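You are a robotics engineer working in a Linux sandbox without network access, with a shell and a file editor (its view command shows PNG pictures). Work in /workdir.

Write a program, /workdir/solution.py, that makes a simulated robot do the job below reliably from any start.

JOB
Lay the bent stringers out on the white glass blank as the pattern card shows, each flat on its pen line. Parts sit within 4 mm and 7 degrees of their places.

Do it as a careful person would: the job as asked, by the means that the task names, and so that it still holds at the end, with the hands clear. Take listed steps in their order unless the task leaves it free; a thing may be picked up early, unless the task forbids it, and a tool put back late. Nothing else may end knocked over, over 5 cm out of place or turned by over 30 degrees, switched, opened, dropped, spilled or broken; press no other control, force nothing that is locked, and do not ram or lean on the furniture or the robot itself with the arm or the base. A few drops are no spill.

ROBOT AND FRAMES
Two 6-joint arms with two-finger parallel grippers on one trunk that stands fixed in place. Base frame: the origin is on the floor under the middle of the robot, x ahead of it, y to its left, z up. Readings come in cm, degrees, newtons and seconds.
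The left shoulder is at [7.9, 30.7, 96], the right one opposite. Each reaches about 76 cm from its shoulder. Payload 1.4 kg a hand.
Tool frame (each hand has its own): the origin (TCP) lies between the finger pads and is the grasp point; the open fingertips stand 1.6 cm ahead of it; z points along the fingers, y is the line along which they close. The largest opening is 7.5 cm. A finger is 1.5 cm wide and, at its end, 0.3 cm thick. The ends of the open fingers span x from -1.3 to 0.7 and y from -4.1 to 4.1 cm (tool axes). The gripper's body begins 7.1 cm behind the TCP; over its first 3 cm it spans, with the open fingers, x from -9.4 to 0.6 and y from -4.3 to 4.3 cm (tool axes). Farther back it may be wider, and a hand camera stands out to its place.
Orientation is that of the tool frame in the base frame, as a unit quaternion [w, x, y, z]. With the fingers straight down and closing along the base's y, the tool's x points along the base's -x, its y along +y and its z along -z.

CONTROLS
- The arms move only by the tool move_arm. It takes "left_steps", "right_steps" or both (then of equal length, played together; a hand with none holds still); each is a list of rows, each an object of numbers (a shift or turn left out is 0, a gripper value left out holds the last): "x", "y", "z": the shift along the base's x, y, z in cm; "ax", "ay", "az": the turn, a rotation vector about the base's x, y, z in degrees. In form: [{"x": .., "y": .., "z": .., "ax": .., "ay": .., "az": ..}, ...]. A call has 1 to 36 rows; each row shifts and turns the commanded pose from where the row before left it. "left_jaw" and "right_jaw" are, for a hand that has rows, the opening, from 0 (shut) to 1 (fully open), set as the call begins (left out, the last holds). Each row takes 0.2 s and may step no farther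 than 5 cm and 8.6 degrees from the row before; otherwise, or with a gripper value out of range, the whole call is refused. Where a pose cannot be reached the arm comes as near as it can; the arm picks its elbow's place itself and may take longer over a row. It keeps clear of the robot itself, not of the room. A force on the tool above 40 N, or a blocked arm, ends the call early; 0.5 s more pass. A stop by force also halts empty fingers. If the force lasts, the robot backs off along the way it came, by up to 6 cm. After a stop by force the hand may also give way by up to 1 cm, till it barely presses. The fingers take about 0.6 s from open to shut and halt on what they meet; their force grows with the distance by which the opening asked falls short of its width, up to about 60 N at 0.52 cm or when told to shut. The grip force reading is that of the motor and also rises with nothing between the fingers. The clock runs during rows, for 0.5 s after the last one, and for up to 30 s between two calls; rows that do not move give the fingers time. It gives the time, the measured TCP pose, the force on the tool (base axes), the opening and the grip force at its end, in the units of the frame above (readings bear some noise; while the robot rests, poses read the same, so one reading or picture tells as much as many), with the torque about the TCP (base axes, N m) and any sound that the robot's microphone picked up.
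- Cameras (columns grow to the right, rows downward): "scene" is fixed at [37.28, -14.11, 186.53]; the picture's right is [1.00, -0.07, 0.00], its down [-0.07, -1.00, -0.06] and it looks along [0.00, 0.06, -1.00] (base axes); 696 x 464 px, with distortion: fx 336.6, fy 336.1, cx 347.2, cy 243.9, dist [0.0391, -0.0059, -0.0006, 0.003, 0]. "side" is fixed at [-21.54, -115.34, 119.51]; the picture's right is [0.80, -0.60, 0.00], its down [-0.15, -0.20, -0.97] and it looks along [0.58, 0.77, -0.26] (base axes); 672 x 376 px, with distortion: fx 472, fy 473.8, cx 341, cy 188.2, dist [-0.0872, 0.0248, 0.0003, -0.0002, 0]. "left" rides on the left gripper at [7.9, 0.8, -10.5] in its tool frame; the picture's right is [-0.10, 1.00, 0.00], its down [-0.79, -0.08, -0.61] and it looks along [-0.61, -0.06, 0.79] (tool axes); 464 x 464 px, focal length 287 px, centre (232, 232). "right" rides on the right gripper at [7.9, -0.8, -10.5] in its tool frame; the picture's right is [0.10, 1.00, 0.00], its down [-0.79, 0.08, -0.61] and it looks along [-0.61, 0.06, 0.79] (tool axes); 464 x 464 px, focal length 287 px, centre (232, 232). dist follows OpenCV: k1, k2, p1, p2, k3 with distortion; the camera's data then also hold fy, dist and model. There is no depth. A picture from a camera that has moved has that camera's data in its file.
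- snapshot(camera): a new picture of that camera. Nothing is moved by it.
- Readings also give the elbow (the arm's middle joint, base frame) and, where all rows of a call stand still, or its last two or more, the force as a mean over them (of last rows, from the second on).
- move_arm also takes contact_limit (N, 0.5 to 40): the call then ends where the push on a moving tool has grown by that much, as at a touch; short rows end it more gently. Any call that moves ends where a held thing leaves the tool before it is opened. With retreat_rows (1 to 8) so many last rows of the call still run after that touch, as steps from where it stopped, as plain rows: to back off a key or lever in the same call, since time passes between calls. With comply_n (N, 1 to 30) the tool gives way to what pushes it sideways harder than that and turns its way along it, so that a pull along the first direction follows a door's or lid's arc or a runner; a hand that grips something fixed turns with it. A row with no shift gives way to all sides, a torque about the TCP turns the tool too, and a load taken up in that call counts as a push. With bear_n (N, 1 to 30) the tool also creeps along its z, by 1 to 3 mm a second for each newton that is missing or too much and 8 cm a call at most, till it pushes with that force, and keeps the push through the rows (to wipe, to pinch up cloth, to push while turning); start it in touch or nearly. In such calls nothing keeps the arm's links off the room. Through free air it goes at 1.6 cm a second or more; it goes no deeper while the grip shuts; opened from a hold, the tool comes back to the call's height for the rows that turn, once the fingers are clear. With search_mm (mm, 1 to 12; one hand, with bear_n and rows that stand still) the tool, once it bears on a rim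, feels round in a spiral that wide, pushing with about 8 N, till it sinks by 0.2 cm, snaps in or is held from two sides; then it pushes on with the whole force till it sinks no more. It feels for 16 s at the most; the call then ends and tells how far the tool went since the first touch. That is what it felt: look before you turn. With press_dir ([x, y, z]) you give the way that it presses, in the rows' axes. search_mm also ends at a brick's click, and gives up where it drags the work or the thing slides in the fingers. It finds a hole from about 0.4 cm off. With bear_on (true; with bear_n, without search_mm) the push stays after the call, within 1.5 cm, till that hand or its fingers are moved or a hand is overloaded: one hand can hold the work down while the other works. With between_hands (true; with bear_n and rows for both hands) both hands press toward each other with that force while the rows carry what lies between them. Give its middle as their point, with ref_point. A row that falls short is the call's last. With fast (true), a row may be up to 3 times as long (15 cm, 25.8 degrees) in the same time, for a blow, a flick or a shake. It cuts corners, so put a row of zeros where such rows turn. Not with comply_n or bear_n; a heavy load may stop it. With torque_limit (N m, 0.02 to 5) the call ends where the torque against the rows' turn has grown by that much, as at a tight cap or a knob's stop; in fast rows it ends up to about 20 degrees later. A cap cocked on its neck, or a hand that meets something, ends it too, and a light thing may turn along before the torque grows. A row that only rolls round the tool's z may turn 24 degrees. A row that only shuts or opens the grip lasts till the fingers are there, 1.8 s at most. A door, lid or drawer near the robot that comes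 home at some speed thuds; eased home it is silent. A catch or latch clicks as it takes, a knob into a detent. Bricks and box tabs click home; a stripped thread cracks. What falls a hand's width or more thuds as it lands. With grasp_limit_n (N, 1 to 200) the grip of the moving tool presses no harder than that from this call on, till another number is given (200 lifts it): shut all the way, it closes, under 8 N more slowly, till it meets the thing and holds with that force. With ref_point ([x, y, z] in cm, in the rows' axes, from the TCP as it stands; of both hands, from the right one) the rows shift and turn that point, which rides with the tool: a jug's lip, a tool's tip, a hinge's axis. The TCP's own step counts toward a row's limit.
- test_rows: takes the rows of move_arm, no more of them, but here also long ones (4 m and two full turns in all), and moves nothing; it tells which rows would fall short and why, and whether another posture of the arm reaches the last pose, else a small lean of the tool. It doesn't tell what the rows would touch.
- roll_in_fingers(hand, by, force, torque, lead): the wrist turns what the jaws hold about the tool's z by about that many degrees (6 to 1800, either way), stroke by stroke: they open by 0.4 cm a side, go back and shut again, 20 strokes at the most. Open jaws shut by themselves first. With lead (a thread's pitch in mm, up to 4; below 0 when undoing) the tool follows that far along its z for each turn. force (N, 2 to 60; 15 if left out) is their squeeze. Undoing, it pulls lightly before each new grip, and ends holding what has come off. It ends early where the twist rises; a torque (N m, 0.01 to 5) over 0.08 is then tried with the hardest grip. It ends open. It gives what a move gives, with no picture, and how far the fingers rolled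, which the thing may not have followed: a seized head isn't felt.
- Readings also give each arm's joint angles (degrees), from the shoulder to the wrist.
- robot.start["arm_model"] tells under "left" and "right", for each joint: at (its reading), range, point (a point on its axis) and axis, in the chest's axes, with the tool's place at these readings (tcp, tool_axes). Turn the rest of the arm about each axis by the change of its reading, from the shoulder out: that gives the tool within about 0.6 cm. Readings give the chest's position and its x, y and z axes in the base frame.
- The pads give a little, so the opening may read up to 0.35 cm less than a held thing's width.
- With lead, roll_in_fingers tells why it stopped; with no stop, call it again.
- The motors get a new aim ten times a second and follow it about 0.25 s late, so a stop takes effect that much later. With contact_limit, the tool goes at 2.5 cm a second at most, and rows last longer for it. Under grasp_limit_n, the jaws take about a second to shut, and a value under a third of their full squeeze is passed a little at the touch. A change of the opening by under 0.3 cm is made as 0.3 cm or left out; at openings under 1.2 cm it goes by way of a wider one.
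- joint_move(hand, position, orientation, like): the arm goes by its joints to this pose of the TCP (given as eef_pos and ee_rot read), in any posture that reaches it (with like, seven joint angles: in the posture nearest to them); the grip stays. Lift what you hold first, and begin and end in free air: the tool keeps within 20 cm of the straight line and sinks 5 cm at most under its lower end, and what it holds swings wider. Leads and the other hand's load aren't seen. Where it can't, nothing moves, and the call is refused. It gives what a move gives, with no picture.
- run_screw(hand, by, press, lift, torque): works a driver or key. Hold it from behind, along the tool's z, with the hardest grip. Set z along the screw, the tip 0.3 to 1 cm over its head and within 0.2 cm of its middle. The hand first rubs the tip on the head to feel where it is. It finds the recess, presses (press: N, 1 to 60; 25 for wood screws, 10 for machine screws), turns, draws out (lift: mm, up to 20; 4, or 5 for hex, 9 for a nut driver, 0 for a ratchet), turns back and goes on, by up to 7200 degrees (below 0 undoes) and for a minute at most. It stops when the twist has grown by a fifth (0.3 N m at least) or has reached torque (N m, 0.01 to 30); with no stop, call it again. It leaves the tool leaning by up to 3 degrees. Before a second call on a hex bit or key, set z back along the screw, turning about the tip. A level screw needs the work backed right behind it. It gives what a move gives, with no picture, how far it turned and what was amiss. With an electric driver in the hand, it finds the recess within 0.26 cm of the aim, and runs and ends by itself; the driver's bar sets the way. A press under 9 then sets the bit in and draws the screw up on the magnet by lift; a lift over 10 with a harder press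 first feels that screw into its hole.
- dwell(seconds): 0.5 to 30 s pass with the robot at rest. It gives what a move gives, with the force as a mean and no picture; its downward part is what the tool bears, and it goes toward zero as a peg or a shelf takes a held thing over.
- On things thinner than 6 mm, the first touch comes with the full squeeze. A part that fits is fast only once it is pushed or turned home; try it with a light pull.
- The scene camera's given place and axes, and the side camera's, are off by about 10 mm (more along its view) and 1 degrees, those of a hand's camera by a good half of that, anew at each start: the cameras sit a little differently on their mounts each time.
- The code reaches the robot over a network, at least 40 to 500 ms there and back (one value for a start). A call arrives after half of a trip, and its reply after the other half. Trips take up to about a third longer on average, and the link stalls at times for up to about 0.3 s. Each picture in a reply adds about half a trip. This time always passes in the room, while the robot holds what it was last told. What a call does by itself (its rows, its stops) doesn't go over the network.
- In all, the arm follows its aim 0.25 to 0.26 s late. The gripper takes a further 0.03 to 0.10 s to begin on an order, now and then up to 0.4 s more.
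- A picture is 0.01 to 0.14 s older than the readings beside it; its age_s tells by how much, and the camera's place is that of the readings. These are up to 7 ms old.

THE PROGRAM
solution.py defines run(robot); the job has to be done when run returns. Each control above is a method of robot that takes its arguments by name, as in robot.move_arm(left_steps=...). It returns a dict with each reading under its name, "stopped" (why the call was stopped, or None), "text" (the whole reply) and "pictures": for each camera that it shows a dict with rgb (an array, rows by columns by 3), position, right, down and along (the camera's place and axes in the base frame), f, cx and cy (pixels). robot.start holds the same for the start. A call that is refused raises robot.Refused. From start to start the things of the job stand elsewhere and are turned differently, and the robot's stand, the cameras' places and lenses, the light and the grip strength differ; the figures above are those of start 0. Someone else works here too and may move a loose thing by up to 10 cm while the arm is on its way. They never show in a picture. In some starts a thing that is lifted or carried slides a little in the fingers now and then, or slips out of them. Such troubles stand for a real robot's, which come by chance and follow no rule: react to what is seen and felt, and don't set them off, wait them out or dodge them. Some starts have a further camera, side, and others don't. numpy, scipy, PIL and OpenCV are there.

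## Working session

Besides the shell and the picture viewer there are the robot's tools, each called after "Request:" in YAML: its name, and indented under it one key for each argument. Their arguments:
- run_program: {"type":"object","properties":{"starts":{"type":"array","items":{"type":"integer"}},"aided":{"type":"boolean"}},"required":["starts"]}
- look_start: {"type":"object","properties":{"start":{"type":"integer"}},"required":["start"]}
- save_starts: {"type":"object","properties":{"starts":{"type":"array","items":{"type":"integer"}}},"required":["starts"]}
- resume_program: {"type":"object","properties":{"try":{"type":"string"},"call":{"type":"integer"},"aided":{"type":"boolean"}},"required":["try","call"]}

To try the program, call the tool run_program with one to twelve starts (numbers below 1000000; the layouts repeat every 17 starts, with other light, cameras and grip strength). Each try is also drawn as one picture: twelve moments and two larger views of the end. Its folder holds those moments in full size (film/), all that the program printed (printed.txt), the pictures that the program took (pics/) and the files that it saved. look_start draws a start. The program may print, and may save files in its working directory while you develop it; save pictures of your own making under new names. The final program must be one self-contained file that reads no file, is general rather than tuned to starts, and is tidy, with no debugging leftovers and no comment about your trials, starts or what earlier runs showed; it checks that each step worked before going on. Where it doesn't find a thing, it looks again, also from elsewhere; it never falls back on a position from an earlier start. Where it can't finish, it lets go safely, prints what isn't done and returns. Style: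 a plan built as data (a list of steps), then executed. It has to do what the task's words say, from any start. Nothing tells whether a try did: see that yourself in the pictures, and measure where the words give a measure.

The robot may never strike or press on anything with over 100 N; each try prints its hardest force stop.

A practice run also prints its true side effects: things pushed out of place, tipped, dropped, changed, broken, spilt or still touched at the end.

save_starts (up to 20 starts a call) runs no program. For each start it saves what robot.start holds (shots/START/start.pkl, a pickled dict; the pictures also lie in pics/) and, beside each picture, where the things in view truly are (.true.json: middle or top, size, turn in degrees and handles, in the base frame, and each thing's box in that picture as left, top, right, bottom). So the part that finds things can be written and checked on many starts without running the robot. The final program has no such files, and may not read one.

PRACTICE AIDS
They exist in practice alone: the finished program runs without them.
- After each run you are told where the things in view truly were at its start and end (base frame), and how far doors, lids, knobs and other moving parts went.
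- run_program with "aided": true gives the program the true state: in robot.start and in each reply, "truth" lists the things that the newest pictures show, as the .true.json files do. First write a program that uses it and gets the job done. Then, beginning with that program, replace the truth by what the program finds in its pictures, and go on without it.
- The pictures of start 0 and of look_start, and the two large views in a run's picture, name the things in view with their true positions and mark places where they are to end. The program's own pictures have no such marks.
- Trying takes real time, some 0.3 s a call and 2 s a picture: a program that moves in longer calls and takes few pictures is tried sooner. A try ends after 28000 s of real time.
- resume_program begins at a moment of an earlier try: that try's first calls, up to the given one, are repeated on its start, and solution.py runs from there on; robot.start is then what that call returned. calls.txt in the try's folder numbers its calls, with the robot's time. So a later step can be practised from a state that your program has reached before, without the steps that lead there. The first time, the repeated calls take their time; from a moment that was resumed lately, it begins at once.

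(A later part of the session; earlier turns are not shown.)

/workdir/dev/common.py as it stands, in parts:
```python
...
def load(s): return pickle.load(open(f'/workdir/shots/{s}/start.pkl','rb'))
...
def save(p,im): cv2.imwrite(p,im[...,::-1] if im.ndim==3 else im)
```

```bash
cd /workdir/dev; cat > p0_kin.py <<'E'
import math
import numpy as np
import cv2
from scipy.spatial.transform import Rotation

# ---------------------------------------------------------------- geometry


def rot(v):
    return cv2.Rodrigues(np.asarray(v, float))[0]


def rotvec(R):
    return Rotation.from_matrix(R).as_rotvec()


def rx(a):
    c, s = math.cos(a), math.sin(a)
    return np.array([[1, 0, 0], [0, c, -s], [0, s, c]])


def ry(a):
    c, s = math.cos(a), math.sin(a)
    return np.array([[c, 0, s], [0, 1, 0], [-s, 0, c]])


def rz(a):
    c, s = math.cos(a), math.sin(a)
    return np.array([[c, -s, 0], [s, c, 0], [0, 0, 1]])


def pose(R=None, p=(0, 0, 0)):
    T = np.eye(4)
    if R is not None:
        T[:3, :3] = R
    T[:3, 3] = p
    return T


def inv(T):
    return pose(T[:3, :3].T, -T[:3, :3].T @ T[:3, 3])


def apply(T, P):
    return np.asarray(P, float) @ T[:3, :3].T + T[:3, 3]


def shifted(T, d):
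    return pose(T[:3, :3], T[:3, 3] + np.asarray(d, float))


def unit(v):
    return np.asarray(v, float) / (np.linalg.norm(v) + 1e-12)


def wrap(a):
    return (a + np.pi) % (2 * np.pi) - np.pi


# -------------------------------------------------------------- kinematics

DOWN = np.diag([-1.0, 1.0, -1.0])
SIDE = {"left": 1, "right": -1}
UPPER, FORE, FORE_UP, WRIST, HAND, CRANK = 26.4, 24.5, 6.0, 7.4, 16.63, 4.4


def joint_limits(hand):
    yaw = (-173, 148) if hand == "left" else (-148, 173)
    return np.radians([yaw, (-88, 118), (-88, 85), (-178, -2), (-88, 88), (-118, 118)])


def joints_from_reading(hand, q):
    s = SIDE[hand]
    return np.radians([-s * q[0], q[1], q[3] - 90, q[4] - 90, s * (q[5] - 90), s * q[6]])


def links(hand, a):
    """Points on the six joint axes, the axes, and the tool's pose."""
    p0 = np.array([6.0, 30.0 * SIDE[hand], 96.0])
    R0 = rz(a[0])
    p1 = p0 + 2.0 * R0[:, 0]
    p2 = p1 + UPPER * (R0 @ ry(a[1]))[:, 2]
    p3 = p2 + R0 @ ry(a[1] + a[2]) @ (FORE, 0, FORE_UP)
    R3 = R0 @ ry(a[1] + a[2] + a[3])
    p4 = p3 - WRIST * R3[:, 2]
    R5 = R3 @ rx(a[4]) @ rz(a[5])
    tool = pose(R5 @ DOWN, p4 + R5 @ (-CRANK, 0, -HAND))
    return (np.array([p0, p1, p2, p3, p4, p4]),
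            np.array([R0[:, 2], R0[:, 1], R0[:, 1], R0[:, 1], R3[:, 0], R5[:, 2]]), tool)


def fk(hand, a):
    return links(hand, a)[2]


def ik(hand, T, margin=0.04):
    """Joint angles for a tool pose, or None where it is out of reach."""
    R5 = T[:3, :3] @ DOWN
    w = T[:3, 3] + R5 @ (CRANK, 0, HAND) - (6.0, 30.0 * SIDE[hand], 96.0)
    yaw = math.atan2(w[1], w[0])
    M = rz(-yaw) @ R5
    side = -math.asin(max(-1.0, min(1.0, M[1, 2])))
    pitch = math.atan2(M[0, 2], M[2, 2])
    roll = math.atan2(M[1, 0], M[1, 1])
    r = math.hypot(w[0], w[1]) - 2.0 + WRIST * math.sin(pitch)
    z = w[2] + WRIST * math.cos(pitch)
    fore, d = math.hypot(FORE, FORE_UP), math.hypot(r, z)
    if not 12.0 < d < (UPPER + fore) * math.cos(4 * margin):
        return None
    shoulder = math.atan2(r, z) - math.acos((UPPER ** 2 + d * d - fore ** 2) / (2 * UPPER * d))
    slope = math.atan2(z - UPPER * math.cos(shoulder), r - UPPER * math.sin(shoulder))
    elbow = math.atan2(FORE_UP, FORE) - slope - shoulder
    a = np.array([yaw, shoulder, elbow, pitch - shoulder - elbow, side, roll])
    lim = joint_limits(hand)
    return a if np.all(a > lim[:, 0] + margin) and np.all(a < lim[:, 1] - margin) else None
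E
cat > probe1.py <<'E'
import pickle
class A:
    def __init__(s,robot,h):
        s.robot,s.h=robot,h; s.read(robot.start); s.cmd=s.T.copy()
    def read(s,r):
        h=s.h; q=r[h+'_ee_rot']; s.r=r
        s.T=pose(Rotation.from_quat(list(q[1:])+[q[0]]).as_matrix(),r[h+'_eef_pos'])
        s.a=joints_from_reading(h,r[h+'_joint angles'])
    def rows(s,Ts):
        out=[];c=s.cmd
        for T in Ts:
            d=T[:3,3]-c[:3,3]; v=np.degrees(rotvec(T[:3,:3]@c[:3,:3].T))
            out.append(dict(zip(('x','y','z','ax','ay','az'),map(float,[*d,*v])))); c=T
        return out
    def play(s,Ts,**k):
        for i in range(0,len(Ts),36):
            r=s.robot.move_arm(**{s.h+'_steps':s.rows(Ts[i:i+36])},**k); s.cmd=Ts[i:i+36][-1]; s.read(r)
            if r['stopped']: print('stopped',r['stopped']); s.cmd=s.T.copy(); break
        return r
    def go(s,T,still=3,**k):
        a0=ik(s.h,s.cmd,-0.001); a1=ik(s.h,T,0)
        if a0 is None: a0=s.a
        P=[fk(s.h,a0+(a1-a0)*t) for t in np.linspace(0,1,11)]
        n=int(max(max(np.linalg.norm(p[:3,3]-q[:3,3])/3.5,np.degrees(np.linalg.norm(rotvec(p[:3,:3]@q[:3,:3].T)))/7.5) for p,q in zip(P,P[1:]))*10)+1
        return s.play([fk(s.h,a0+(a1-a0)*t) for t in np.linspace(0,1,n+1)[1:]]+[T]*still,**k)
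def run(robot):
    rng=np.random.default_rng(1)
    b=[t for t in robot.start['truth'] if 'blank' in t['name']][0]; bc=np.array(b['centre'])
    arms={h:A(robot,h) for h in SIDE}
    park={h:pose(rz(SIDE[h]*0.6)@DOWN,(27,SIDE[h]*45,97)) for h in SIDE}
    for h in SIDE: arms[h].go(park[h])
    log=[dict(h='scene',pic=robot.snapshot(camera='scene')['pictures']['scene'],b=b)]
    for h,m in arms.items():
        for j in (1,.75,.5,.25,.12,0,.12,1):
            r=m.play([m.cmd]*4,**{h+'_jaw':j})
        n=0
        while n<36:
            R=rot([rng.normal()*.12,rng.normal()*.12-.1,0])@rz(rng.uniform(-np.pi,np.pi))@DOWN
            p=np.array([bc[0]+rng.uniform(-12,6),bc[1]+rng.uniform(-10,10),rng.uniform(80,92)])
            T=pose(R,p); cam=apply(T,[7.9,0,-10.5]); al=R@[-.5,0,.86]; hit=cam+al*(74.8-cam[2])/al[2]
            if np.linalg.norm(hit[:2]-bc[:2])>7 or ik(h,T) is None or apply(T,[[-10,0,-8],[11,0,-10]])[:,0].max()>bc[0]+14: continue
            jaw=[.5,1,.12,0,.75,.25][n%6]
            m.go(T,still=4,**{h+'_jaw':jaw}); n+=1
            log.append(dict(h=h,cmd=m.cmd.copy(),T=m.T.copy(),a=m.a.copy(),r={k:v for k,v in m.r.items() if k not in('pictures','text','truth')},pic=robot.snapshot(camera=h)['pictures'][h]))
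            if n%4==0:
                for d in ([.3,0,0],[0,0,-.5],[-.3,.3,0]):
                    m.play([shifted(m.cmd,d)]*3)
                    log.append(dict(h=h,cmd=m.cmd.copy(),T=m.T.copy(),a=m.a.copy(),r={k:v for k,v in m.r.items() if k not in('pictures','text','truth')},pic=robot.snapshot(camera=h)['pictures'][h]))
        m.go(shifted(m.cmd,[0,0,0]));m.go(park[h])
    pickle.dump(log,open('log.pkl','wb'))
E
cat p0_kin.py probe1.py > ../solution.py; python3 -c "
from p0_kin import *; from common import *
for s in range(0,17,4):
  d=load(s)
  for h in SIDE:
    a=joints_from_reading(h,d[h+'_joint angles']); T=fk(h,a); print(np.round(T[:3,3]-d[h+'_eef_pos'],2),np.abs(ik(h,T,0)-a).max())
"
```

```text
[ 0.02  0.03 -0.  ] 8.326672684688674e-17
[0.03 0.03 0.  ] 3.608224830031759e-16
[ 0.02 -0.04 -0.01] 4.996003610813204e-16
[-0.03  0.   -0.04] 6.938893903907228e-16
[-0.01  0.03 -0.05] 2.7755575615628914e-16
[-0.02 -0.01  0.01] 5.689893001203927e-16
[-0.04 -0.01 -0.04] 4.996003610813204e-16
[0.03 0.   0.02] 1.3877787807814457e-16
[0.   0.02 0.01] 1.3877787807814457e-16
[ 0.01 -0.    0.01] 5.551115123125783e-17
```

Request:
run_program:
  starts: [6,10]
  aided: true

```text
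start 6: the program ran to its end; ended at 396 s after 275 calls; force stops 0; side effects: none; picture: runs/004_start6/film.png
truly, at the start (base frame, cm): white glass blank middle [48.5, -2.5, 74.5], turned -90.0 degrees; long corner stringer middle [58.9, 36.3, 75.3], turned -95.0 degrees; long corner stringer middle [34.2, 36.6, 74.1], turned -110.0 degrees; long corner stringer middle [55.8, 33.0, 75.7], turned 142.0 degrees; long corner stringer middle [54.8, 30.7, 75.8], turned -49.0 degrees; hook stringer middle [39.9, 20.2, 75.8], turned -94.0 degrees; hook stringer middle [47.8, 19.6, 75.8], turned -94.0 degrees; short corner stringer middle [45.1, -29.8, 75.7], turned -88.0 degrees; short corner stringer middle [61.3, -37.7, 74.1], turned -3.0 degrees; short corner stringer middle [33.1, -20.3, 74.1], turned -118.0 degrees; short corner stringer middle [56.4, -24.8, 75.8], turned -48.0 degrees; square loop stringer middle [61.9, -35.4, 74.1], turned 71.0 degrees; square loop stringer middle [60.3, 1.3, 74.7], turned 19.0 degrees; zigzag stringer middle [51.6, -36.1, 75.8], turned -93.0 degrees; zigzag stringer middle [56.4, -36.4, 75.8], turned -93.0 degrees; ribbed cooling slab middle [46.2, 26.6, 74.8], turned -94.0 degrees
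truly, at the end (base frame, cm): white glass blank middle [48.5, -2.5, 74.5], turned -90.0 degrees; long corner stringer middle [58.9, 36.3, 75.3], turned -95.0 degrees; long corner stringer middle [34.2, 36.6, 74.1], turned -110.0 degrees; long corner stringer middle [55.8, 33.0, 75.7], turned 142.0 degrees; long corner stringer middle [54.8, 30.7, 75.8], turned -49.0 degrees; hook stringer middle [39.9, 20.2, 75.8], turned -94.0 degrees; hook stringer middle [47.8, 19.6, 75.8], turned -94.0 degrees; short corner stringer middle [45.1, -29.8, 75.7], turned -88.0 degrees; short corner stringer middle [61.3, -37.7, 74.1], turned -3.0 degrees; short corner stringer middle [33.1, -20.3, 74.1], turned -118.0 degrees; short corner stringer middle [56.4, -24.8, 75.8], turned -48.0 degrees; square loop stringer middle [61.9, -35.4, 74.1], turned 71.0 degrees; square loop stringer middle [60.3, 1.3, 74.7], turned 19.0 degrees; zigzag stringer middle [51.6, -36.1, 75.8], turned -93.0 degrees; zigzag stringer middle [56.4, -36.4, 75.8], turned -93.0 degrees; ribbed cooling slab middle [46.2, 26.6, 74.8], turned -94.0 degrees

start 10: the program ran to its end; ended at 377 s after 275 calls; force stops 0; side effects: none; picture: runs/004_start10/film.png
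truly, at the start (base frame, cm): white glass blank middle [42.8, -11.5, 74.7], turned -18.0 degrees; long corner stringer middle [47.2, 2.3, 74.2], turned 2.0 degrees; long corner stringer middle [46.3, -5.4, 75.2], turned 151.0 degrees; long corner stringer middle [37.9, 6.4, 74.1], turned 40.0 degrees; long corner stringer middle [53.2, 21.9, 75.8], turned -47.0 degrees; hook stringer middle [38.8, 10.7, 75.8], turned -91.0 degrees; hook stringer middle [46.8, 10.5, 75.8], turned -91.0 degrees; short corner stringer middle [52.8, -57.1, 74.1], turned -108.0 degrees; short corner stringer middle [39.6, -29.0, 74.9], turned 119.0 degrees; short corner stringer middle [34.3, -22.6, 74.2], turned 11.0 degrees; short corner stringer middle [51.1, -33.2, 75.8], turned -47.0 degrees; square loop stringer middle [31.6, -49.9, 74.6], turned -140.0 degrees; zigzag stringer middle [46.6, -44.7, 75.8], turned -92.0 degrees; zigzag stringer middle [51.4, -44.8, 75.8], turned -92.0 degrees; ribbed cooling slab middle [43.2, -39.6, 74.8], turned -92.0 degrees; ribbed cooling slab middle [44.7, 17.4, 74.8], turned -92.0 degrees
truly, at the end (base frame, cm): white glass blank middle [42.8, -11.5, 74.7], turned -18.0 degrees; long corner stringer middle [47.2, 2.3, 74.2], turned 2.0 degrees; long corner stringer middle [46.3, -5.4, 75.2], turned 151.0 degrees; long corner stringer middle [37.9, 6.4, 74.1], turned 40.0 degrees; long corner stringer middle [53.2, 21.9, 75.8], turned -47.0 degrees; hook stringer middle [38.8, 10.7, 75.8], turned -91.0 degrees; hook stringer middle [46.8, 10.5, 75.8], turned -91.0 degrees; short corner stringer middle [52.8, -57.1, 74.1], turned -108.0 degrees; short corner stringer middle [39.6, -29.0, 74.9], turned 119.0 degrees; short corner stringer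 middle [34.3, -22.6, 74.2], turned 11.0 degrees; short corner stringer middle [51.1, -33.2, 75.8], turned -47.0 degrees; square loop stringer middle [31.6, -49.9, 74.6], turned -140.0 degrees; zigzag stringer middle [46.6, -44.7, 75.8], turned -92.0 degrees; zigzag stringer middle [51.4, -44.8, 75.8], turned -92.0 degrees; ribbed cooling slab middle [43.2, -39.6, 74.8], turned -92.0 degrees; yellow pane middle [34.0, 67.5, 80.2], turned -180.0 degrees
```

```bash
ls /workdir/runs
```

```text
002_start1
003_start0
004_start10
004_start6
```

```bash
cd /workdir/dev; python3 -c "
from p0_kin import *; from common import *
np.set_printoptions(precision=2,suppress=True,linewidth=150)
L=pickle.load(open('../runs/004_start6/log.pkl','rb'))[1:]
M=pickle.load(open('../runs/004_start10/log.pkl','rb'))[1:]
ims=[L[i]['pic']['rgb'] for i in (0,1,2,3,70,71)]+[M[i]['pic']['rgb'] for i in (0,1,2,3,70,71)]
save('/tmp/a.png',np.vstack([np.hstack(ims[i:i+4]) for i in (0,4,8)]))
for e in L[:22]:
    print(e['T'][:3,3]-e['cmd'][:3,3],np.degrees(rotvec(e['T'][:3,:3]@e['cmd'][:3,:3].T)),np.degrees(e['a']-ik(e['h'],e['cmd'],0)),e['r'][e['h']+'_width'],e['r'][e['h']+'_contact_force'])
"; ls -l --time-style=full-iso ../runs/004_start*/pics/000_left.png ../runs/004_start*/log.pkl
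```

```text
[ 0.35 -0.06 -0.04] [-0.38  0.19 -0.38] [ 0.29  0.74 -1.11  0.28 -0.41 -0.76] 3.78 [-5.2, 4.0, -0.8]
[0.23 0.17 0.01] [ 0.22 -0.67  0.44] [ 0.09 -0.24  0.4  -0.39  0.62  0.2 ] 7.49 [-6.8, 5.2, -0.3]
[-0.05 -0.01 -0.25] [ 0.06  0.47 -0.46] [ 0.06  0.51 -0.37  0.14 -0.33 -0.53] 0.94 [4.4, -5.8, -0.4]
[-0.22  0.21 -0.18] [0.54 0.25 0.38] [-0.11 -0.06  0.53  0.05  0.34  0.42] 0.0 [3.7, -3.5, -0.8]
[-0.15  0.07  0.07] [ 0.09 -0.27  0.29] [-0.17 -0.48  0.66 -0.35  0.3   0.47] 0.0 [-4.3, 2.5, -0.8]
[-0.07  0.12  0.22] [ 0.09 -0.27  0.29] [-0.07 -0.52  0.38 -0.03  0.3   0.27] 0.0 [-0.2, -0.9, 1.9]
[-0.03  0.15 -0.17] [0.31 0.16 0.37] [ 0.09  0.24 -0.06  0.25  0.31  0.21] 0.0 [4.0, -4.0, -0.5]
[-0.03 -0.14  0.  ] [-0.61  0.44 -0.69] [ 0.06 -0.14  0.13 -0.28 -0.73 -0.72] 5.58 [-5.5, 4.8, -0.5]
[-0.06  0.15 -0.24] [ 0.82  0.29 -0.71] [-0.09  0.59 -0.52  0.5   0.51 -0.67] 1.87 [5.0, -4.9, -1.3]
[ 0.21 -0.08 -0.3 ] [ 0.38 -0.36  0.46] [-0.14  0.59 -0.24 -0.37  0.6   0.56] 3.78 [3.2, -2.8, -0.6]
[ 0.02 -0.21  0.24] [-0.73 -0.    0.14] [ 0.06 -0.26 -0.22 -0.05 -0.51  0.27] 7.49 [-4.7, 5.9, -0.6]
[ 0.   -0.19  0.23] [-0.83 -0.08  0.2 ] [-0.01 -0.32  0.01 -0.18 -0.48  0.14] 7.49 [-4.9, 5.7, 0.6]
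[-0.09 -0.08  0.43] [-0.46  0.21  0.08] [-0.01 -0.37 -0.39  0.67 -0.48  0.14] 7.49 [-0.4, 1.2, 1.4]
[-0.24  0.02 -0.15] [0.01 0.74 0.07] [-0.08  0.14 -0.11  0.48 -0.49  0.2 ] 7.49 [5.3, -6.2, -1.1]
[-0.    0.29 -0.29] [ 0.77  0.27 -0.64] [ 0.05  0.57 -0.44  0.46  0.42 -0.95] 0.97 [3.6, -2.7, -0.9]
[ 0.14 -0.21  0.12] [-0.39 -0.03 -0.61] [ 0.05  0.35 -0.96  0.2  -0.28 -0.56] 0.0 [-6.1, 6.4, -0.2]
[-0.15 -0.25 -0.29] [-0.46  0.55  0.46] [-0.11  0.46 -0.44  0.13 -0.57  0.69] 5.66 [-0.4, -0.3, -3.2]
[ 0.    0.1  -0.17] [ 1.23  0.31 -0.17] [-0.13  0.59 -1.    1.35  0.74 -0.38] 1.87 [4.6, -3.1, -0.2]
[-0.03  0.12 -0.01] [ 0.93  0.09 -0.05] [-0.2   0.19 -0.71  1.05  0.74 -0.13] 1.87 [-2.2, 0.5, -0.8]
[0.07 0.06 0.19] [ 0.91 -0.07 -0.04] [-0.2   0.1  -0.97  1.2   0.74 -0.13] 1.87 [-0.4, 0.0, 1.7]
[ 0.07  0.04 -0.12] [1.01 0.18 0.04] [-0.1   0.55 -0.97  1.05  0.77 -0.04] 1.87 [3.5, -2.6, -1.2]
[-0.01 -0.19  0.2 ] [-0.89 -0.19  0.41] [ 0.08 -0.5   0.58 -0.8  -0.51  0.5 ] 3.74 [-4.4, 4.5, -0.6]
-rw-r--r-- 1 agent agent 82590964 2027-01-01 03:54:06.861948905 +0000 ../runs/004_start10/log.pkl
-rw-r--r-- 1 agent agent   273491 1970-01-01 00:00:00.000000000 +0000 ../runs/004_start10/pics/000_left.png
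-rw-r--r-- 1 agent agent 82590964 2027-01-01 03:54:18.357949390 +0000 ../runs/004_start6/log.pkl
-rw-r--r-- 1 agent agent   331960 1970-01-01 00:00:00.000000000 +0000 ../runs/004_start6/pics/000_left.png
```

View /tmp/a.png

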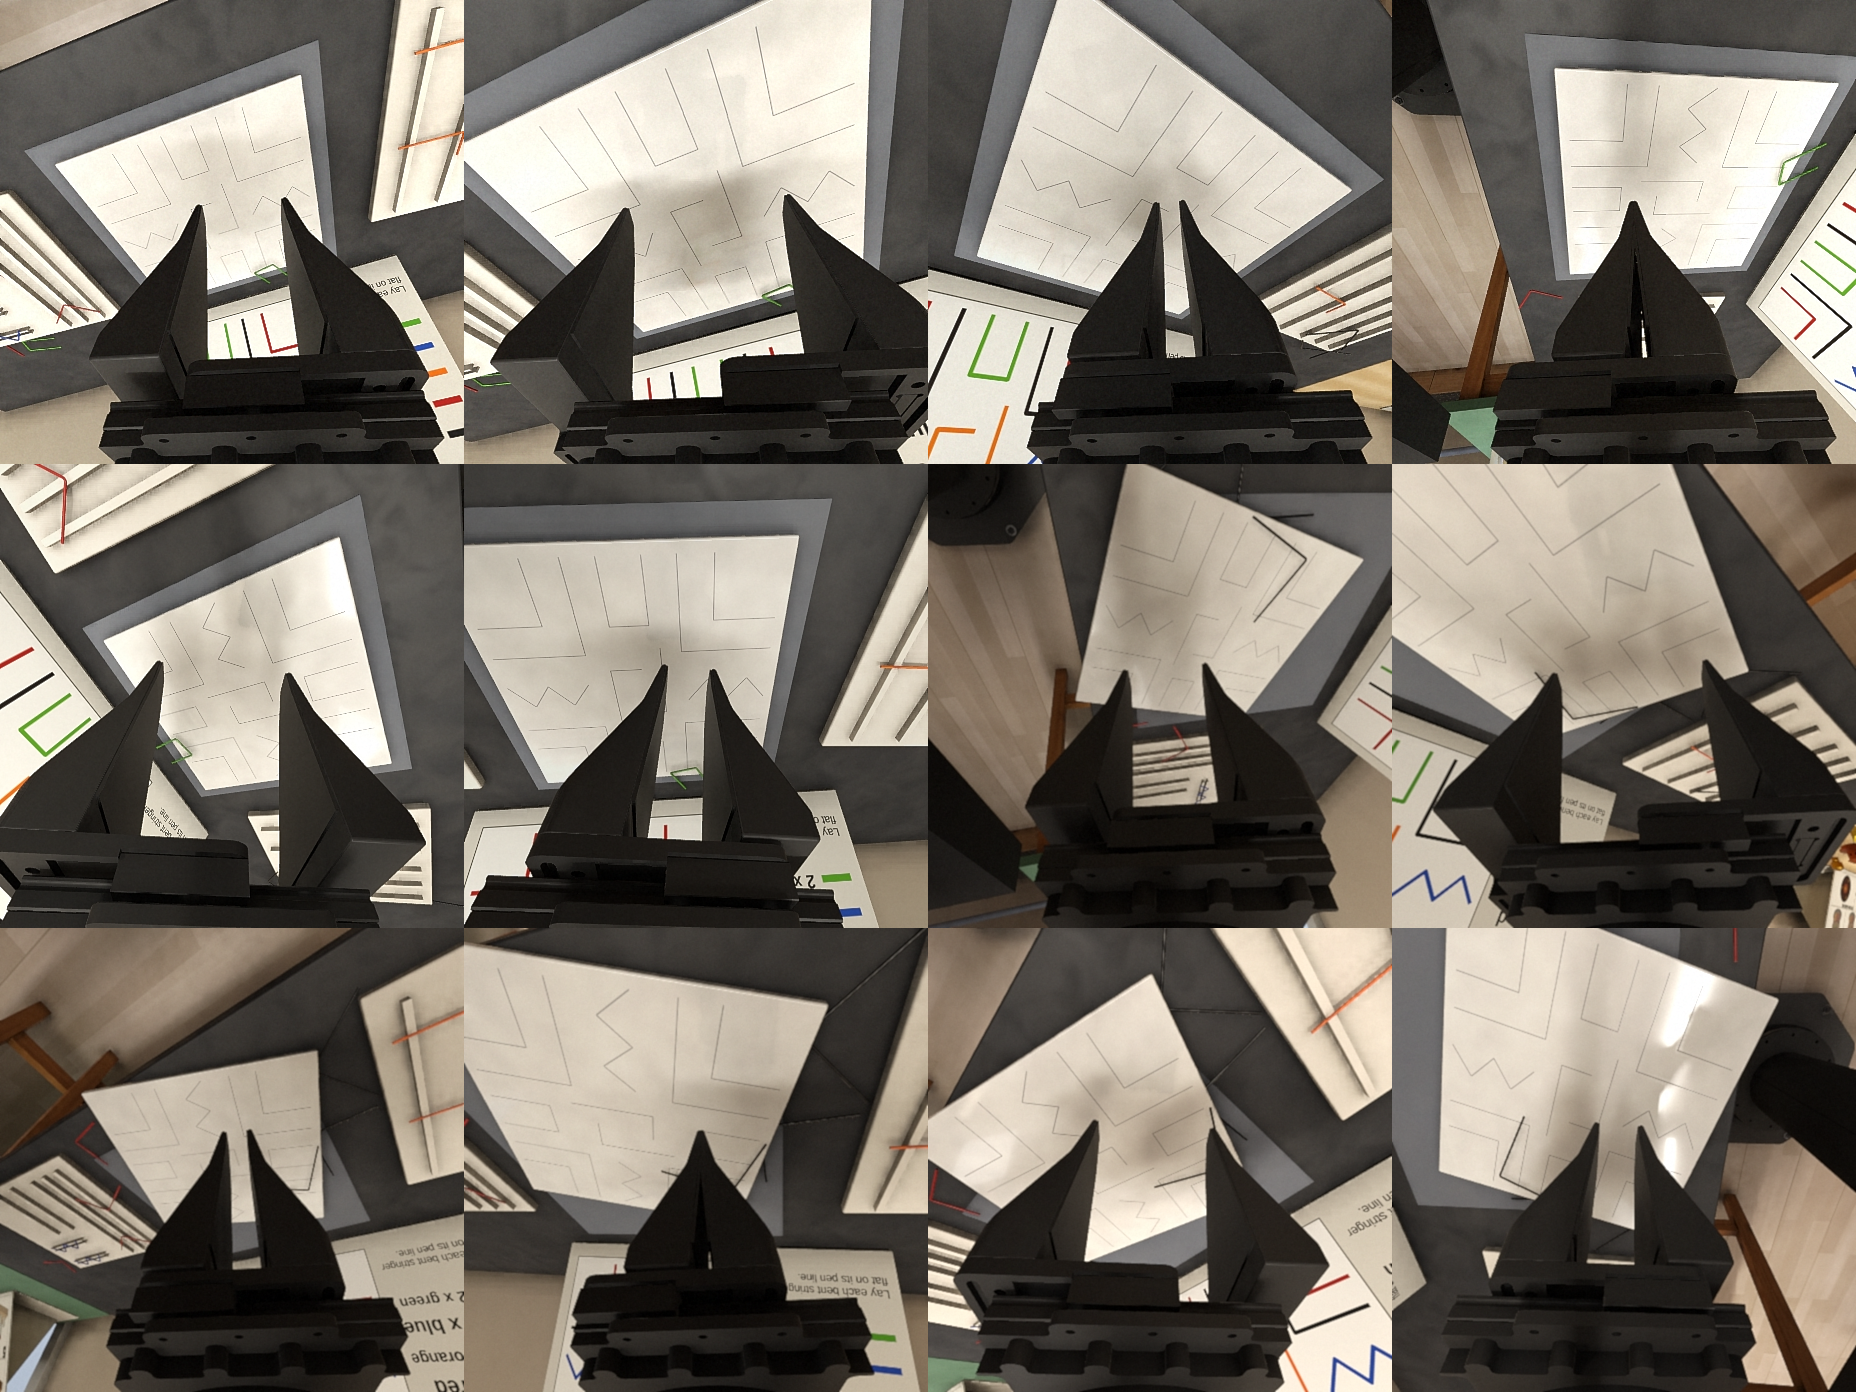

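```bash
cd /workdir/dev; cat > t1.py <<'E'
from p0_kin import *; from common import *
L=pickle.load(open('../runs/004_start6/log.pkl','rb'))[1:]
def camT(p): 
    R=np.array([p['right'],p['down'],p['along']]).T; u,_,v=np.linalg.svd(R); return pose(u@v,p['position'])
def topT(rgb,T,half,ppc,z=0):
    g=(np.arange(int(2*half*ppc))+.5)/ppc-half; X,Y=np.meshgrid(g,-g)
    P=apply(inv(T),np.stack([X,Y,X*0+z],-1)); uv=(P[...,:2]/P[...,2:]*287+231.5).astype(np.float32)
    return cv2.remap(rgb,uv[...,0],uv[...,1],cv2.INTER_CUBIC)
if __name__=='__main__':
    B=pose(rz(np.radians(-90)),(48.5,-2.5,74.8))
    ims=[topT(L[i]['pic']['rgb'],inv(B)@camT(L[i]['pic']),14,16) for i in (0,2,3,7,8,9,63,64,65,66,70,71)]
    for im in ims: cv2.rectangle(im,(45,45),(403,403),(255,0,0),1)
    save('/tmp/a.png',np.vstack([np.hstack(ims[i:i+4]) for i in (0,4,8)]))
E
python3 t1.py
```

```text
(no output)
```

View /tmp/a.png

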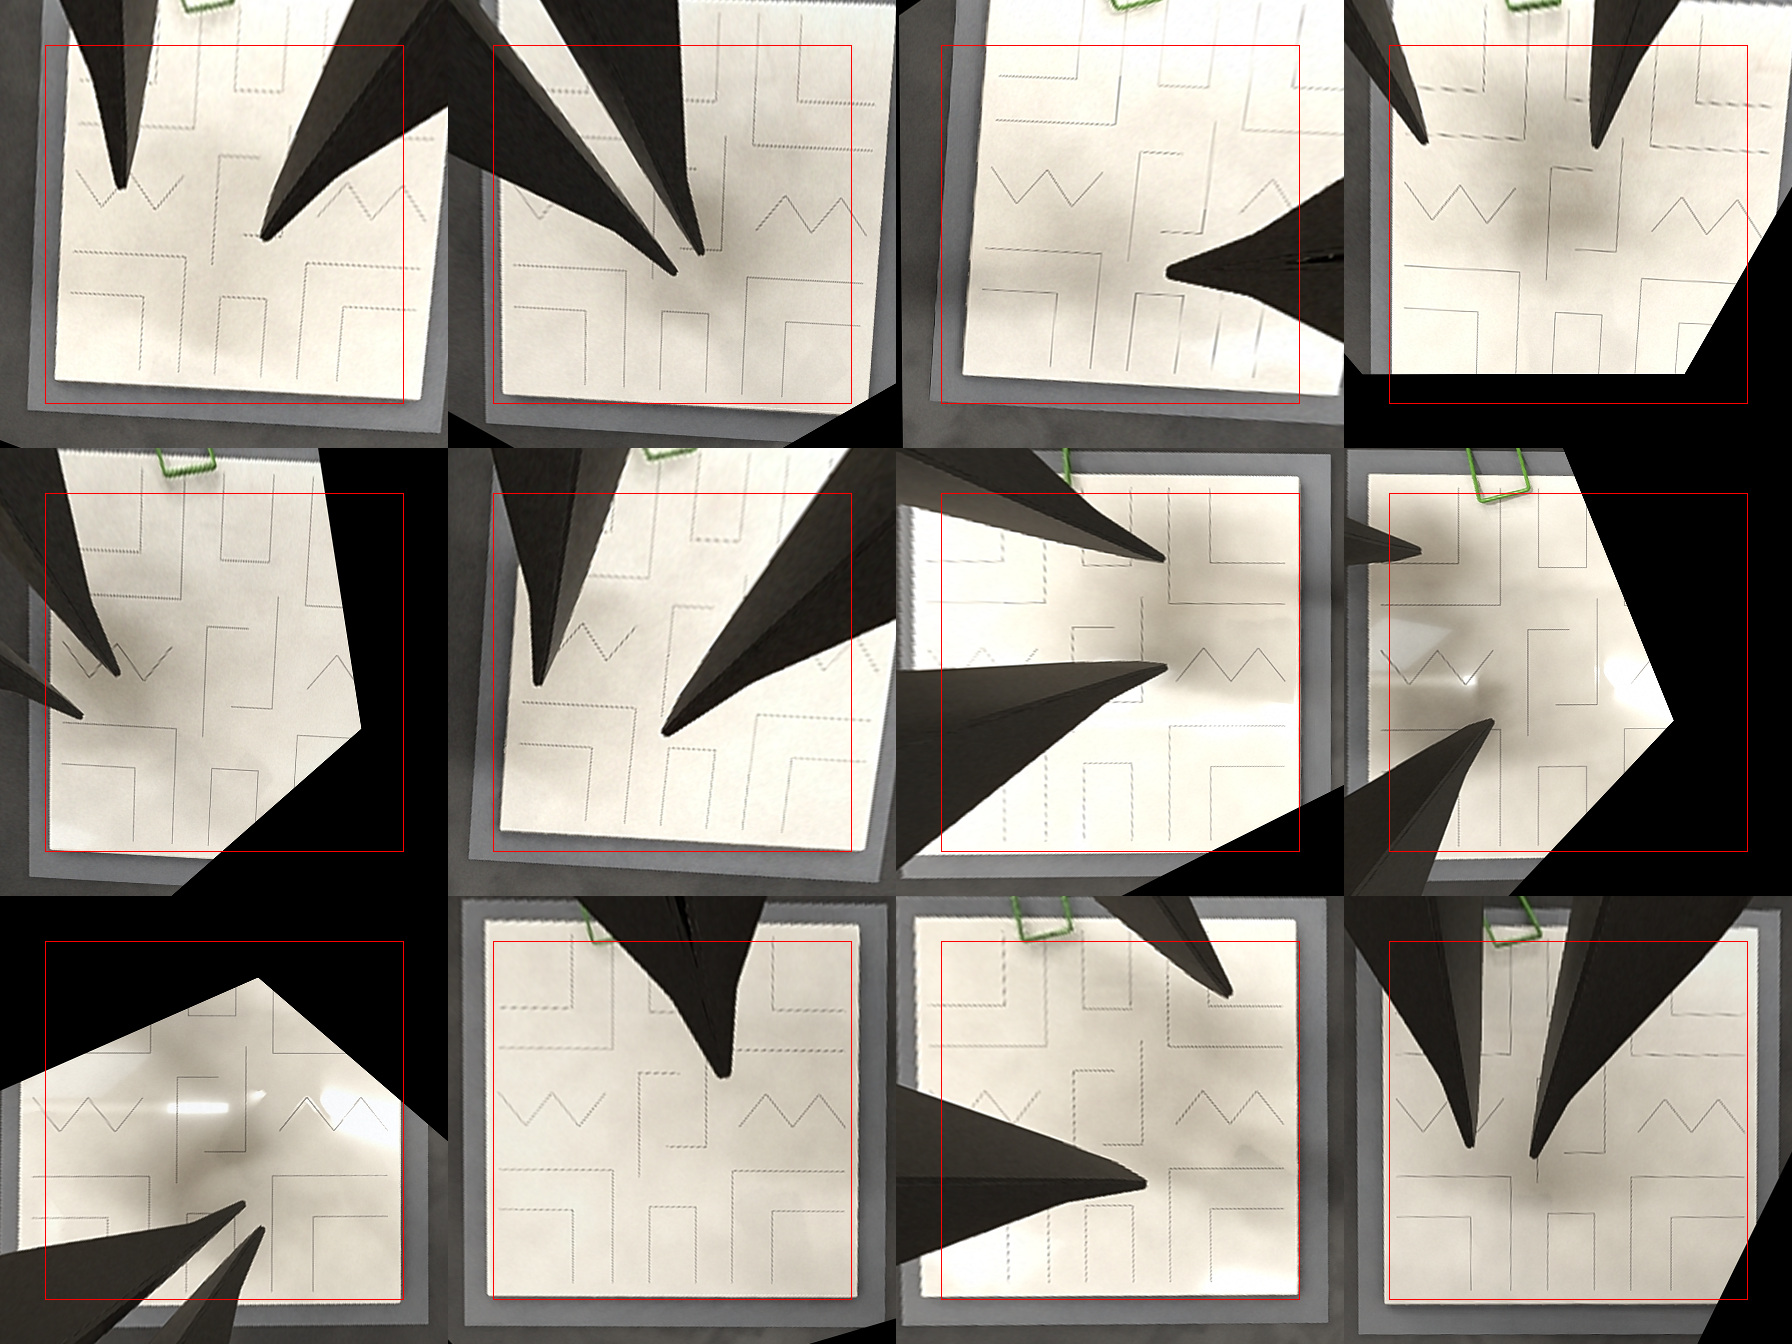

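```bash
cd /workdir/dev; cat > t2.py <<'E'
from t1 import *
from scipy.optimize import least_squares
from scipy.ndimage import map_coordinates, uniform_filter1d
import sys
def pattern():
    P=[]
    for sx in (1,-1):
        for sy in (1,-1):
            P.append(np.array([[10.4,3.6],[3.6,3.6],[3.6,10.4]])*[sx,sy]); P.append(np.array([[10.4,6],[6,6],[6,10.4]])*[sx,sy])
    for s in (1,-1):
        P.append(s*np.array([[-1.4,10.4],[-1.4,5.8],[1.4,5.8],[1.4,10.4]])); P.append(s*np.array([[-2,-4],[-2,2.2],[.4,2.2]]))
        P.append(s*np.array([[-10.4,1],[-8.8,-1],[-7.2,1],[-5.6,-1],[-4,1]]))
    return P
def samples(polys,step,m):
    pts=[];dirs=[];ids=[];k=0
    for p in polys:
        for a,b in zip(p,p[1:]):
            l=np.linalg.norm(b-a); t=np.linspace(m,l-m,max(2,int(l/step)))
            pts+= [a+(b-a)/l*x for x in t]; dirs+=[(b-a)/l]*len(t); ids+=[k]*len(t); k+=1
    z=np.zeros((len(pts),1)); return np.hstack([pts,z]),np.hstack([dirs,z]),np.array(ids)
PEN=samples(pattern(),.4,.3); H=11.2
EDGE=samples([np.array([[H,H],[-H,H],[-H,-H],[H,-H],[H,H]])],.5,.5)
C0=231.5
def proj(T,P):
    Q=apply(inv(T),P); return Q[:,:2]/Q[:,2:]*287+C0
def fmask(rgb,w):
    m=np.zeros((464,464),np.uint8); 
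    for s in (1,-1):
        c=236+s*w*10.5
        cv2.fillPoly(m,[np.array([[c-s*14,180],[c+s*22,180],[c+s*150,345],[c-s*14,345]],np.int32)],1)
    m[335:]=1; return m
def measure(g,mask,T,S,kind,rng):
    P,D,I=S; uv=proj(T,P); t=proj(T,P+D*.1)-uv; t/=np.linalg.norm(t,axis=1)[:,None]; n=np.stack([-t[:,1],t[:,0]],1)
    out=proj(T,P+np.cross(D,[0,0,1])*.1)-uv; n*=np.sign((n*out).sum(1))[:,None]
    w=int(max(2,rng//4)) if kind=='step' else 4
    k=np.arange(-rng-w,rng+w+.1,.5); X=uv[:,None,None]+n[:,None,None]*k[None,:,None,None]+t[:,None,None]*np.arange(-2,3)[None,None,:,None]
    pr=map_coordinates(g,[X[...,1],X[...,0]],order=1,cval=np.nan).mean(2); mk=map_coordinates(mask,[X[:,:,2,1],X[:,:,2,0]],order=0,cval=1)
    pr[mk>0]=np.nan; N=len(k); W=2*w
    if kind=='step': r=np.mean([pr[:,W-j:N-W-j]-pr[:,W+j:N-W+j] for j in range(1,W+1)],0); th=.4
    else: r=np.minimum(pr[:,W-4:N-W-4],pr[:,W+4:N-W+4])-pr[:,W:N-W]; r2=(pr[:,W-4:N-W-4]+pr[:,W+4:N-W+4])/2-pr[:,W:N-W]; r=np.where(r>.02,r2,np.minimum(r2,.02)); th=.04
    r=np.nan_to_num(r,nan=-1); j=r[:,1:-1].argmax(1)+1; i=np.arange(len(j)); a,b,c=r[i,j-1],r[i,j],r[i,j+1]
    ok=(b>th)&(a>-1)&(c>-1)&(b>=a)&(b>=c); off=k[W+j]+.5*.5*(a-c)/(a-2*b+c-1e-9)
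    return P[ok],(uv+n*off[:,None])[ok],n[ok],I[ok]
def upd(T,x): return T@pose(rot(x[:3]),x[3:])
def solve(T0,T,M,sc,pr):
    P,uv,n=[np.concatenate([m[i] for m in M]) for i in range(3)]
    def f(x):
        T1=upd(T,x); D=inv(T0)@T1
        e=((proj(T1,P)-uv)*n).sum(1)/sc; return np.r_[np.sign(e)*np.sqrt(np.log1p(e*e)),rotvec(D[:3,:3])/pr[0],D[:3,3]/pr[1]]
    r=least_squares(f,np.zeros(6)); return upd(T,r.x),r
def locate(e,B):
    rgb=e['pic']['rgb']; g=np.log(cv2.GaussianBlur(rgb.astype(np.float32).mean(2),(0,0),.6)+10); mask=fmask(rgb,e['r'][e['h']+'_width'])
    T0=T=inv(B)@camT(e['pic'])
    for rng in (40,24,12,5): T,r=solve(T0,T,[measure(g,mask,T,EDGE,'step',rng)],rng/4,(.03,.7))
    for rng in (10,6,3,2,2):
        M=measure(g,mask,T,PEN,'line',rng); T,r=solve(T0,T,[M]+([measure(g,mask,T,EDGE,'step',4)] if rng>3 else []),rng/6,(.1,3))
    res=((proj(T,M[0])-M[1])*M[2]).sum(1)
    return T,M,res,np.linalg.inv(r.jac.T@r.jac),measure(g,mask,T,EDGE,'step',4)
if __name__=='__main__':
  for nm,B in (('004_start6',pose(rz(np.radians(-90)),(48.5,-2.5,74.8))),('004_start10',pose(rz(np.radians(-18)),(42.8,-11.5,75)))):
    L=pickle.load(open(f'../runs/{nm}/log.pkl','rb'))[1:]; out=[]; seg={}; ed=[]
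    for e in L:
        T,M,res,cov,E=locate(e,B); good=len(res)>80 and np.median(abs(res))<.25
        out.append(dict({k:v for k,v in e.items() if k!='pic'},cam=B@T,camr=camT(e['pic']),cov=cov,good=good,n=len(res),res=np.median(abs(res))))
        if good:
            d=np.c_[(M[1]-C0)/287,np.ones(len(res))]@T[:3,:3].T; X=T[:3,3]-d*(T[2,3]/d[:,2:]); 
            for i,x in zip(M[3],X-M[0]): seg.setdefault(i,[]).append(x)
            d=np.c_[(E[1]-C0)/287,np.ones(len(E[1]))]@T[:3,:3].T; X=T[:3,3]-d*(T[2,3]/d[:,2:]); ed+=list(abs(X[:,:2]).max(1))
    print(nm,sum(o['good'] for o in out),len(out),np.median([o['res'] for o in out]),'edge',np.percentile(ed,[10,30,50,70,90]))
    print(np.round([np.median(seg[i],0)[:2] for i in sorted(seg)],2).tolist())
    pickle.dump(out,open(nm+'.pkl','wb'))
E
time python3 t2.py
```

```text
004_start6 122 126 0.06295146005424619 edge [11.10718514 11.14339431 11.16840225 11.19989439 11.22166651]
[[0.0, 0.0], [-0.0, 0.0], [-0.0, -0.01], [-0.01, 0.0], [-0.0, -0.01], [-0.01, -0.0], [-0.0, -0.0], [0.0, 0.0], [-0.0, 0.0], [0.0, -0.0], [-0.0, -0.0], [-0.0, 0.0], [0.0, -0.0], [0.0, 0.0], [0.0, -0.0], [0.0, -0.0], [0.01, -0.0], [-0.0, 0.0], [-0.01, 0.0], [-0.01, 0.0], [0.0, -0.01], [-0.0, -0.0], [-0.0, 0.0], [-0.0, -0.0], [-0.0, 0.0], [0.0, 0.0], [0.0, 0.01], [0.0, 0.0], [0.01, -0.0], [-0.0, 0.01], [0.0, 0.0], [-0.0, 0.0], [0.01, 0.01], [-0.0, 0.0]]
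004_start10 123 126 0.055529624065527375 edge [11.15899694 11.18595899 11.20459384 11.23269521 11.27203738]
[[0.0, 0.0], [-0.0, 0.0], [-0.0, -0.0], [-0.0, -0.0], [-0.0, -0.01], [-0.01, 0.0], [-0.0, -0.0], [0.0, 0.0], [-0.0, 0.0], [0.0, 0.0], [-0.0, -0.0], [0.0, 0.0], [0.0, -0.0], [0.0, 0.0], [-0.0, 0.0], [0.0, -0.0], [0.0, 0.0], [-0.0, 0.0], [-0.01, 0.0], [-0.01, -0.0], [0.0, -0.01], [0.0, 0.0], [-0.0, 0.0], [-0.0, -0.0], [-0.0, 0.0], [0.0, 0.0], [0.0, 0.01], [0.0, 0.0], [0.01, 0.0], [0.0, 0.01], [0.01, 0.0], [-0.0, 0.0], [0.01, 0.01], [-0.01, 0.0]]
real	0m21.919s
user	0m21.709s
sys	0m0.372s
```

```bash
cd /workdir/dev; cat > t3.py <<'E'
from p0_kin import *; import pickle
from scipy.optimize import least_squares
np.set_printoptions(precision=2,suppress=True,linewidth=170)
def grav(h,a):
    P,A,T=links(h,a)
    ms=[(1.47,(P[1]+P[2])/2,1),(.98,(P[2]+P[3])/2,2),(.47,(P[3]+P[4])/2,3),(.4,apply(T,[-4.4,0,-15]),4),(.7,apply(T,[-3.5,0,-9]),5)]
    return np.array([sum(A[j]@np.cross(p-P[j],[0,0,-9.81*m])/100 for m,p,k in ms if k>=j) for j in range(6)])
def mount(h):
    s=SIDE[h]; r=unit([-.097*s,.9953,0]); al=unit([-.608,-.06*s,.792]); al=unit(al-r*(al@r)); return pose(np.array([r,np.cross(al,r),al]).T,[7.9,.8*s,-10.45])
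def fit(D,h,terms,show=False):
    A=np.array([joints_from_reading(h,d['r'][h+'_joint angles']) for d in D]); G=np.array([grav(h,a) for a in A])
    lag=np.array([ik(h,d['cmd'],-.01)-a for d,a in zip(D,A)])
    def f(x,raw=False):
        out=[]
        for d,a,g,l in zip(D,A,G,lag):
            da=np.zeros(6)
            if 'off' in terms: da+=x[:6]
            if 'flex' in terms: da+=x[6:12]*g
            if 'sign' in terms: da+=x[12:18]*np.tanh(g/.05)
            if 'lag' in terms: da+=x[18:24]*l
            if 'gain' in terms: da+=x[36:42]*(a-A.mean(0))
            C=pose(rot(x[30:33]),x[33:36]*30)@fk(h,a+da)@mount(h)@pose(rot(x[24:27]),x[27:30]*30)
            q=pose(None,[0,-2,14.3]); E=inv(C@q)@d['cam']@q; out.append(np.r_[np.degrees(rotvec(E[:3,:3])),E[:3,3]*10/2])
        return np.array(out) if raw else np.r_[np.ravel(out),x[:18]*3,x[18:24]*.3,x[24:30]*30,x[30:36]*100,x[36:]*3]
    r=least_squares(f,np.zeros(42),loss='soft_l1',f_scale=.3,max_nfev=15); R=f(r.x,True)*[1,1,1,2,2,2]
    print(h,terms,'rms deg,mm',R.std(0))
    if show:
        for n,i in (('off',0),('flex',6),('sign',12),('lag',18),('gain',36)):
            if n in terms: print('    ',n,r.x[i:i+6]*(57.3 if i<18 else 1))
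        print('     mount',np.degrees(r.x[24:27]),r.x[27:30]*30,'base',np.degrees(r.x[30:33]),r.x[33:36]*30)
    return R,A,G,lag
if __name__=='__main__':
  for nm in ('004_start6','004_start10'):
    for h in SIDE:
        D=[d for d in pickle.load(open(nm+'.pkl','rb')) if d['good'] and d['h']==h]
        fit(D,h,['off']); fit(D,h,['off','flex'],1); fit(D,h,['off','flex','sign','lag'],1)
E
time python3 t3.py
```

```text
left ['off'] rms deg,mm [0.18 0.16 0.16 0.75 1.26 1.06]
left ['off', 'flex'] rms deg,mm [0.22 0.2  0.19 1.05 1.68 1.34]
     off [ 0.97 -0.07  0.05  1.3  -1.32  1.21]
     flex [ 0.    0.03  0.28 -0.1   0.11  0.01]
     mount [ 0.22  0.09 -0.78] [-0.65  0.28 -0.11] base [0.22 0.67 0.76] [ 0.05 -0.03  0.4 ]
left ['off', 'flex', 'sign', 'lag'] rms deg,mm [0.23 0.2  0.2  1.15 1.7  1.3 ]
     off [ 1.02 -0.08  0.05  1.32 -1.29  1.21]
     flex [ 0.    0.04  0.26 -0.16  0.05  0.01]
     sign [-0.   -0.08  0.05  0.13  0.22  0.1 ]
     lag [-0. -0.  0.  0.  0.  0.]
     mount [ 0.31  0.13 -0.76] [-0.64  0.26 -0.08] base [0.24 0.66 0.78] [ 0.06 -0.03  0.4 ]
right ['off'] rms deg,mm [0.14 0.15 0.14 0.8  0.91 0.71]
right ['off', 'flex'] rms deg,mm [0.14 0.14 0.14 0.79 0.93 0.69]
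     off [-0.38 -0.06 -0.07 -0.09  0.2   0.07]
     flex [-0.    0.02  0.05  0.31  0.17  0.01]
     mount [ 0.48  0.18 -0.28] [0.38 0.02 0.78] base [-0.07 -0.12  0.07] [ 0.1  -0.09 -0.16]
right ['off', 'flex', 'sign', 'lag'] rms deg,mm [0.14 0.14 0.13 0.78 0.93 0.67]
     off [-0.35 -0.06 -0.07 -0.09  0.15  0.05]
     flex [ 0.    0.03  0.06  0.29 -0.1   0.  ]
     sign [-0.   -0.06 -0.07  0.02  0.13  0.03]
     lag [-0. -0. -0. -0.  0. -0.]
     mount [ 0.52  0.18 -0.28] [0.38 0.01 0.8 ] base [-0.06 -0.11  0.07] [ 0.11 -0.09 -0.13]
left ['off'] rms deg,mm [0.13 0.11 0.14 0.6  0.78 0.65]
left ['off', 'flex'] rms deg,mm [0.12 0.1  0.13 0.59 0.76 0.66]
     off [-0.12 -1.    0.51  0.28 -0.    0.45]
     flex [ 0.    0.05 -0.05  0.26  1.09  1.84]
     mount [ 0.56 -0.57 -0.19] [-0.17  0.03 -0.63] base [-0.04  0.18  0.11] [-0.09 -0.13  0.04]
left ['off', 'flex', 'sign', 'lag'] rms deg,mm [0.1  0.1  0.12 0.56 0.68 0.62]
     off [-0.16 -0.7   0.29  0.5   0.    0.48]
     flex [ 0.    0.08 -0.07  0.36 -0.26 -0.01]
     sign [ 0.   -0.7   0.29 -0.15  0.12  0.34]
     lag [-0.01 -0.13 -0.09 -0.07 -0.11 -0.03]
     mount [ 0.54 -0.58 -0.19] [-0.17  0.   -0.59] base [-0.05  0.2   0.12] [-0.1  -0.15  0.02]
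right ['off'] rms deg,mm [0.15 0.17 0.15 0.62 0.69 0.57]
right ['off', 'flex'] rms deg,mm [0.12 0.14 0.12 0.64 0.68 0.56]
     off [ 0.56 -0.04  0.46 -1.93 -0.55 -1.85]
     flex [-0.    0.05 -0.03  0.67  1.46 -0.15]
     mount [0.28 0.65 0.22] [ 0.09  0.41 -0.5 ] base [-0.27 -0.16 -0.04] [ 0.02 -0.48  0.38]
right ['off', 'flex', 'sign', 'lag'] rms deg,mm [0.11 0.12 0.12 0.58 0.66 0.52]
     off [ 0.53  0.07  0.17 -1.94 -0.51 -1.8 ]
     flex [ 0.    0.05 -0.03  0.63  0.05  0.02]
     sign [ 0.    0.07  0.17  0.01  0.18 -0.04]
     lag [-0.17 -0.05 -0.   -0.03 -0.04 -0.  ]
     mount [0.29 0.61 0.28] [ 0.1   0.4  -0.49] base [-0.28 -0.18 -0.  ] [ 0.01 -0.53  0.41]
real	0m40.389s
user	0m52.466s
sys	0m0.064s
```

```bash
cd /workdir/dev; cat > t4.py <<'E'
from t3 import *; from common import save
L=pickle.load(open('../runs/004_start6/log.pkl','rb'))[1:]
S=[e for e in L if e['h']=='right' and e['r']['right_width']>7]
im=np.percentile([e['pic']['rgb'] for e in S],85,axis=0).astype(np.float32)
im=(255*(im/255)**.5).astype(np.uint8)
M=mount('right')@pose(rot(np.radians([.48,.18,-.28])),[.38,.02,.78])
out=[]
for y in (3.75,-3.75):
    ppc=50; X,Z=np.meshgrid(np.arange(-9,3,1/ppc),np.arange(-9,3,1/ppc))
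    P=apply(inv(M),np.stack([X,X*0+y,Z],-1)); uv=(P[...,:2]/P[...,2:]*287+231.5).astype(np.float32)
    o=cv2.remap(im,uv[...,0],uv[...,1],cv2.INTER_CUBIC)
    for k in range(12):
        for j in range(12): cv2.circle(o,(k*ppc,j*ppc),2,(255,0,0) if (k,j)!=(9,9) else (0,255,0),-1)
    out.append(o)
S=[e for e in L if e['h']=='right' and .5<e['r']['right_width']<1.2]
im2=np.percentile([e['pic']['rgb'] for e in S],85,axis=0).astype(np.float32); im2=(255*(im2/255)**.5).astype(np.uint8)
out.append(cv2.resize(im2[180:280,180:280],(600,600),interpolation=cv2.INTER_CUBIC))
sd=cv2.imread('../runs/003_start0/pics/010_side.png')[...,::-1]
d=pickle.load(open('../shots/0/start.pkl','rb'))['pictures']['side']['rgb']
o2=[cv2.resize((255*(d[110:210,270:370]/255)**.5).astype(np.uint8),(600,600),interpolation=cv2.INTER_CUBIC),cv2.resize(im[170:270,120:220],(600,600),interpolation=cv2.INTER_CUBIC),cv2.resize((255*(d[0:220,220:440]/255)**.6).astype(np.uint8),(600,600),interpolation=cv2.INTER_CUBIC)]
save('/tmp/a.png',np.vstack([np.hstack(out),np.hstack(o2)]))
E
python3 t4.py
```

```text
(no output)
```

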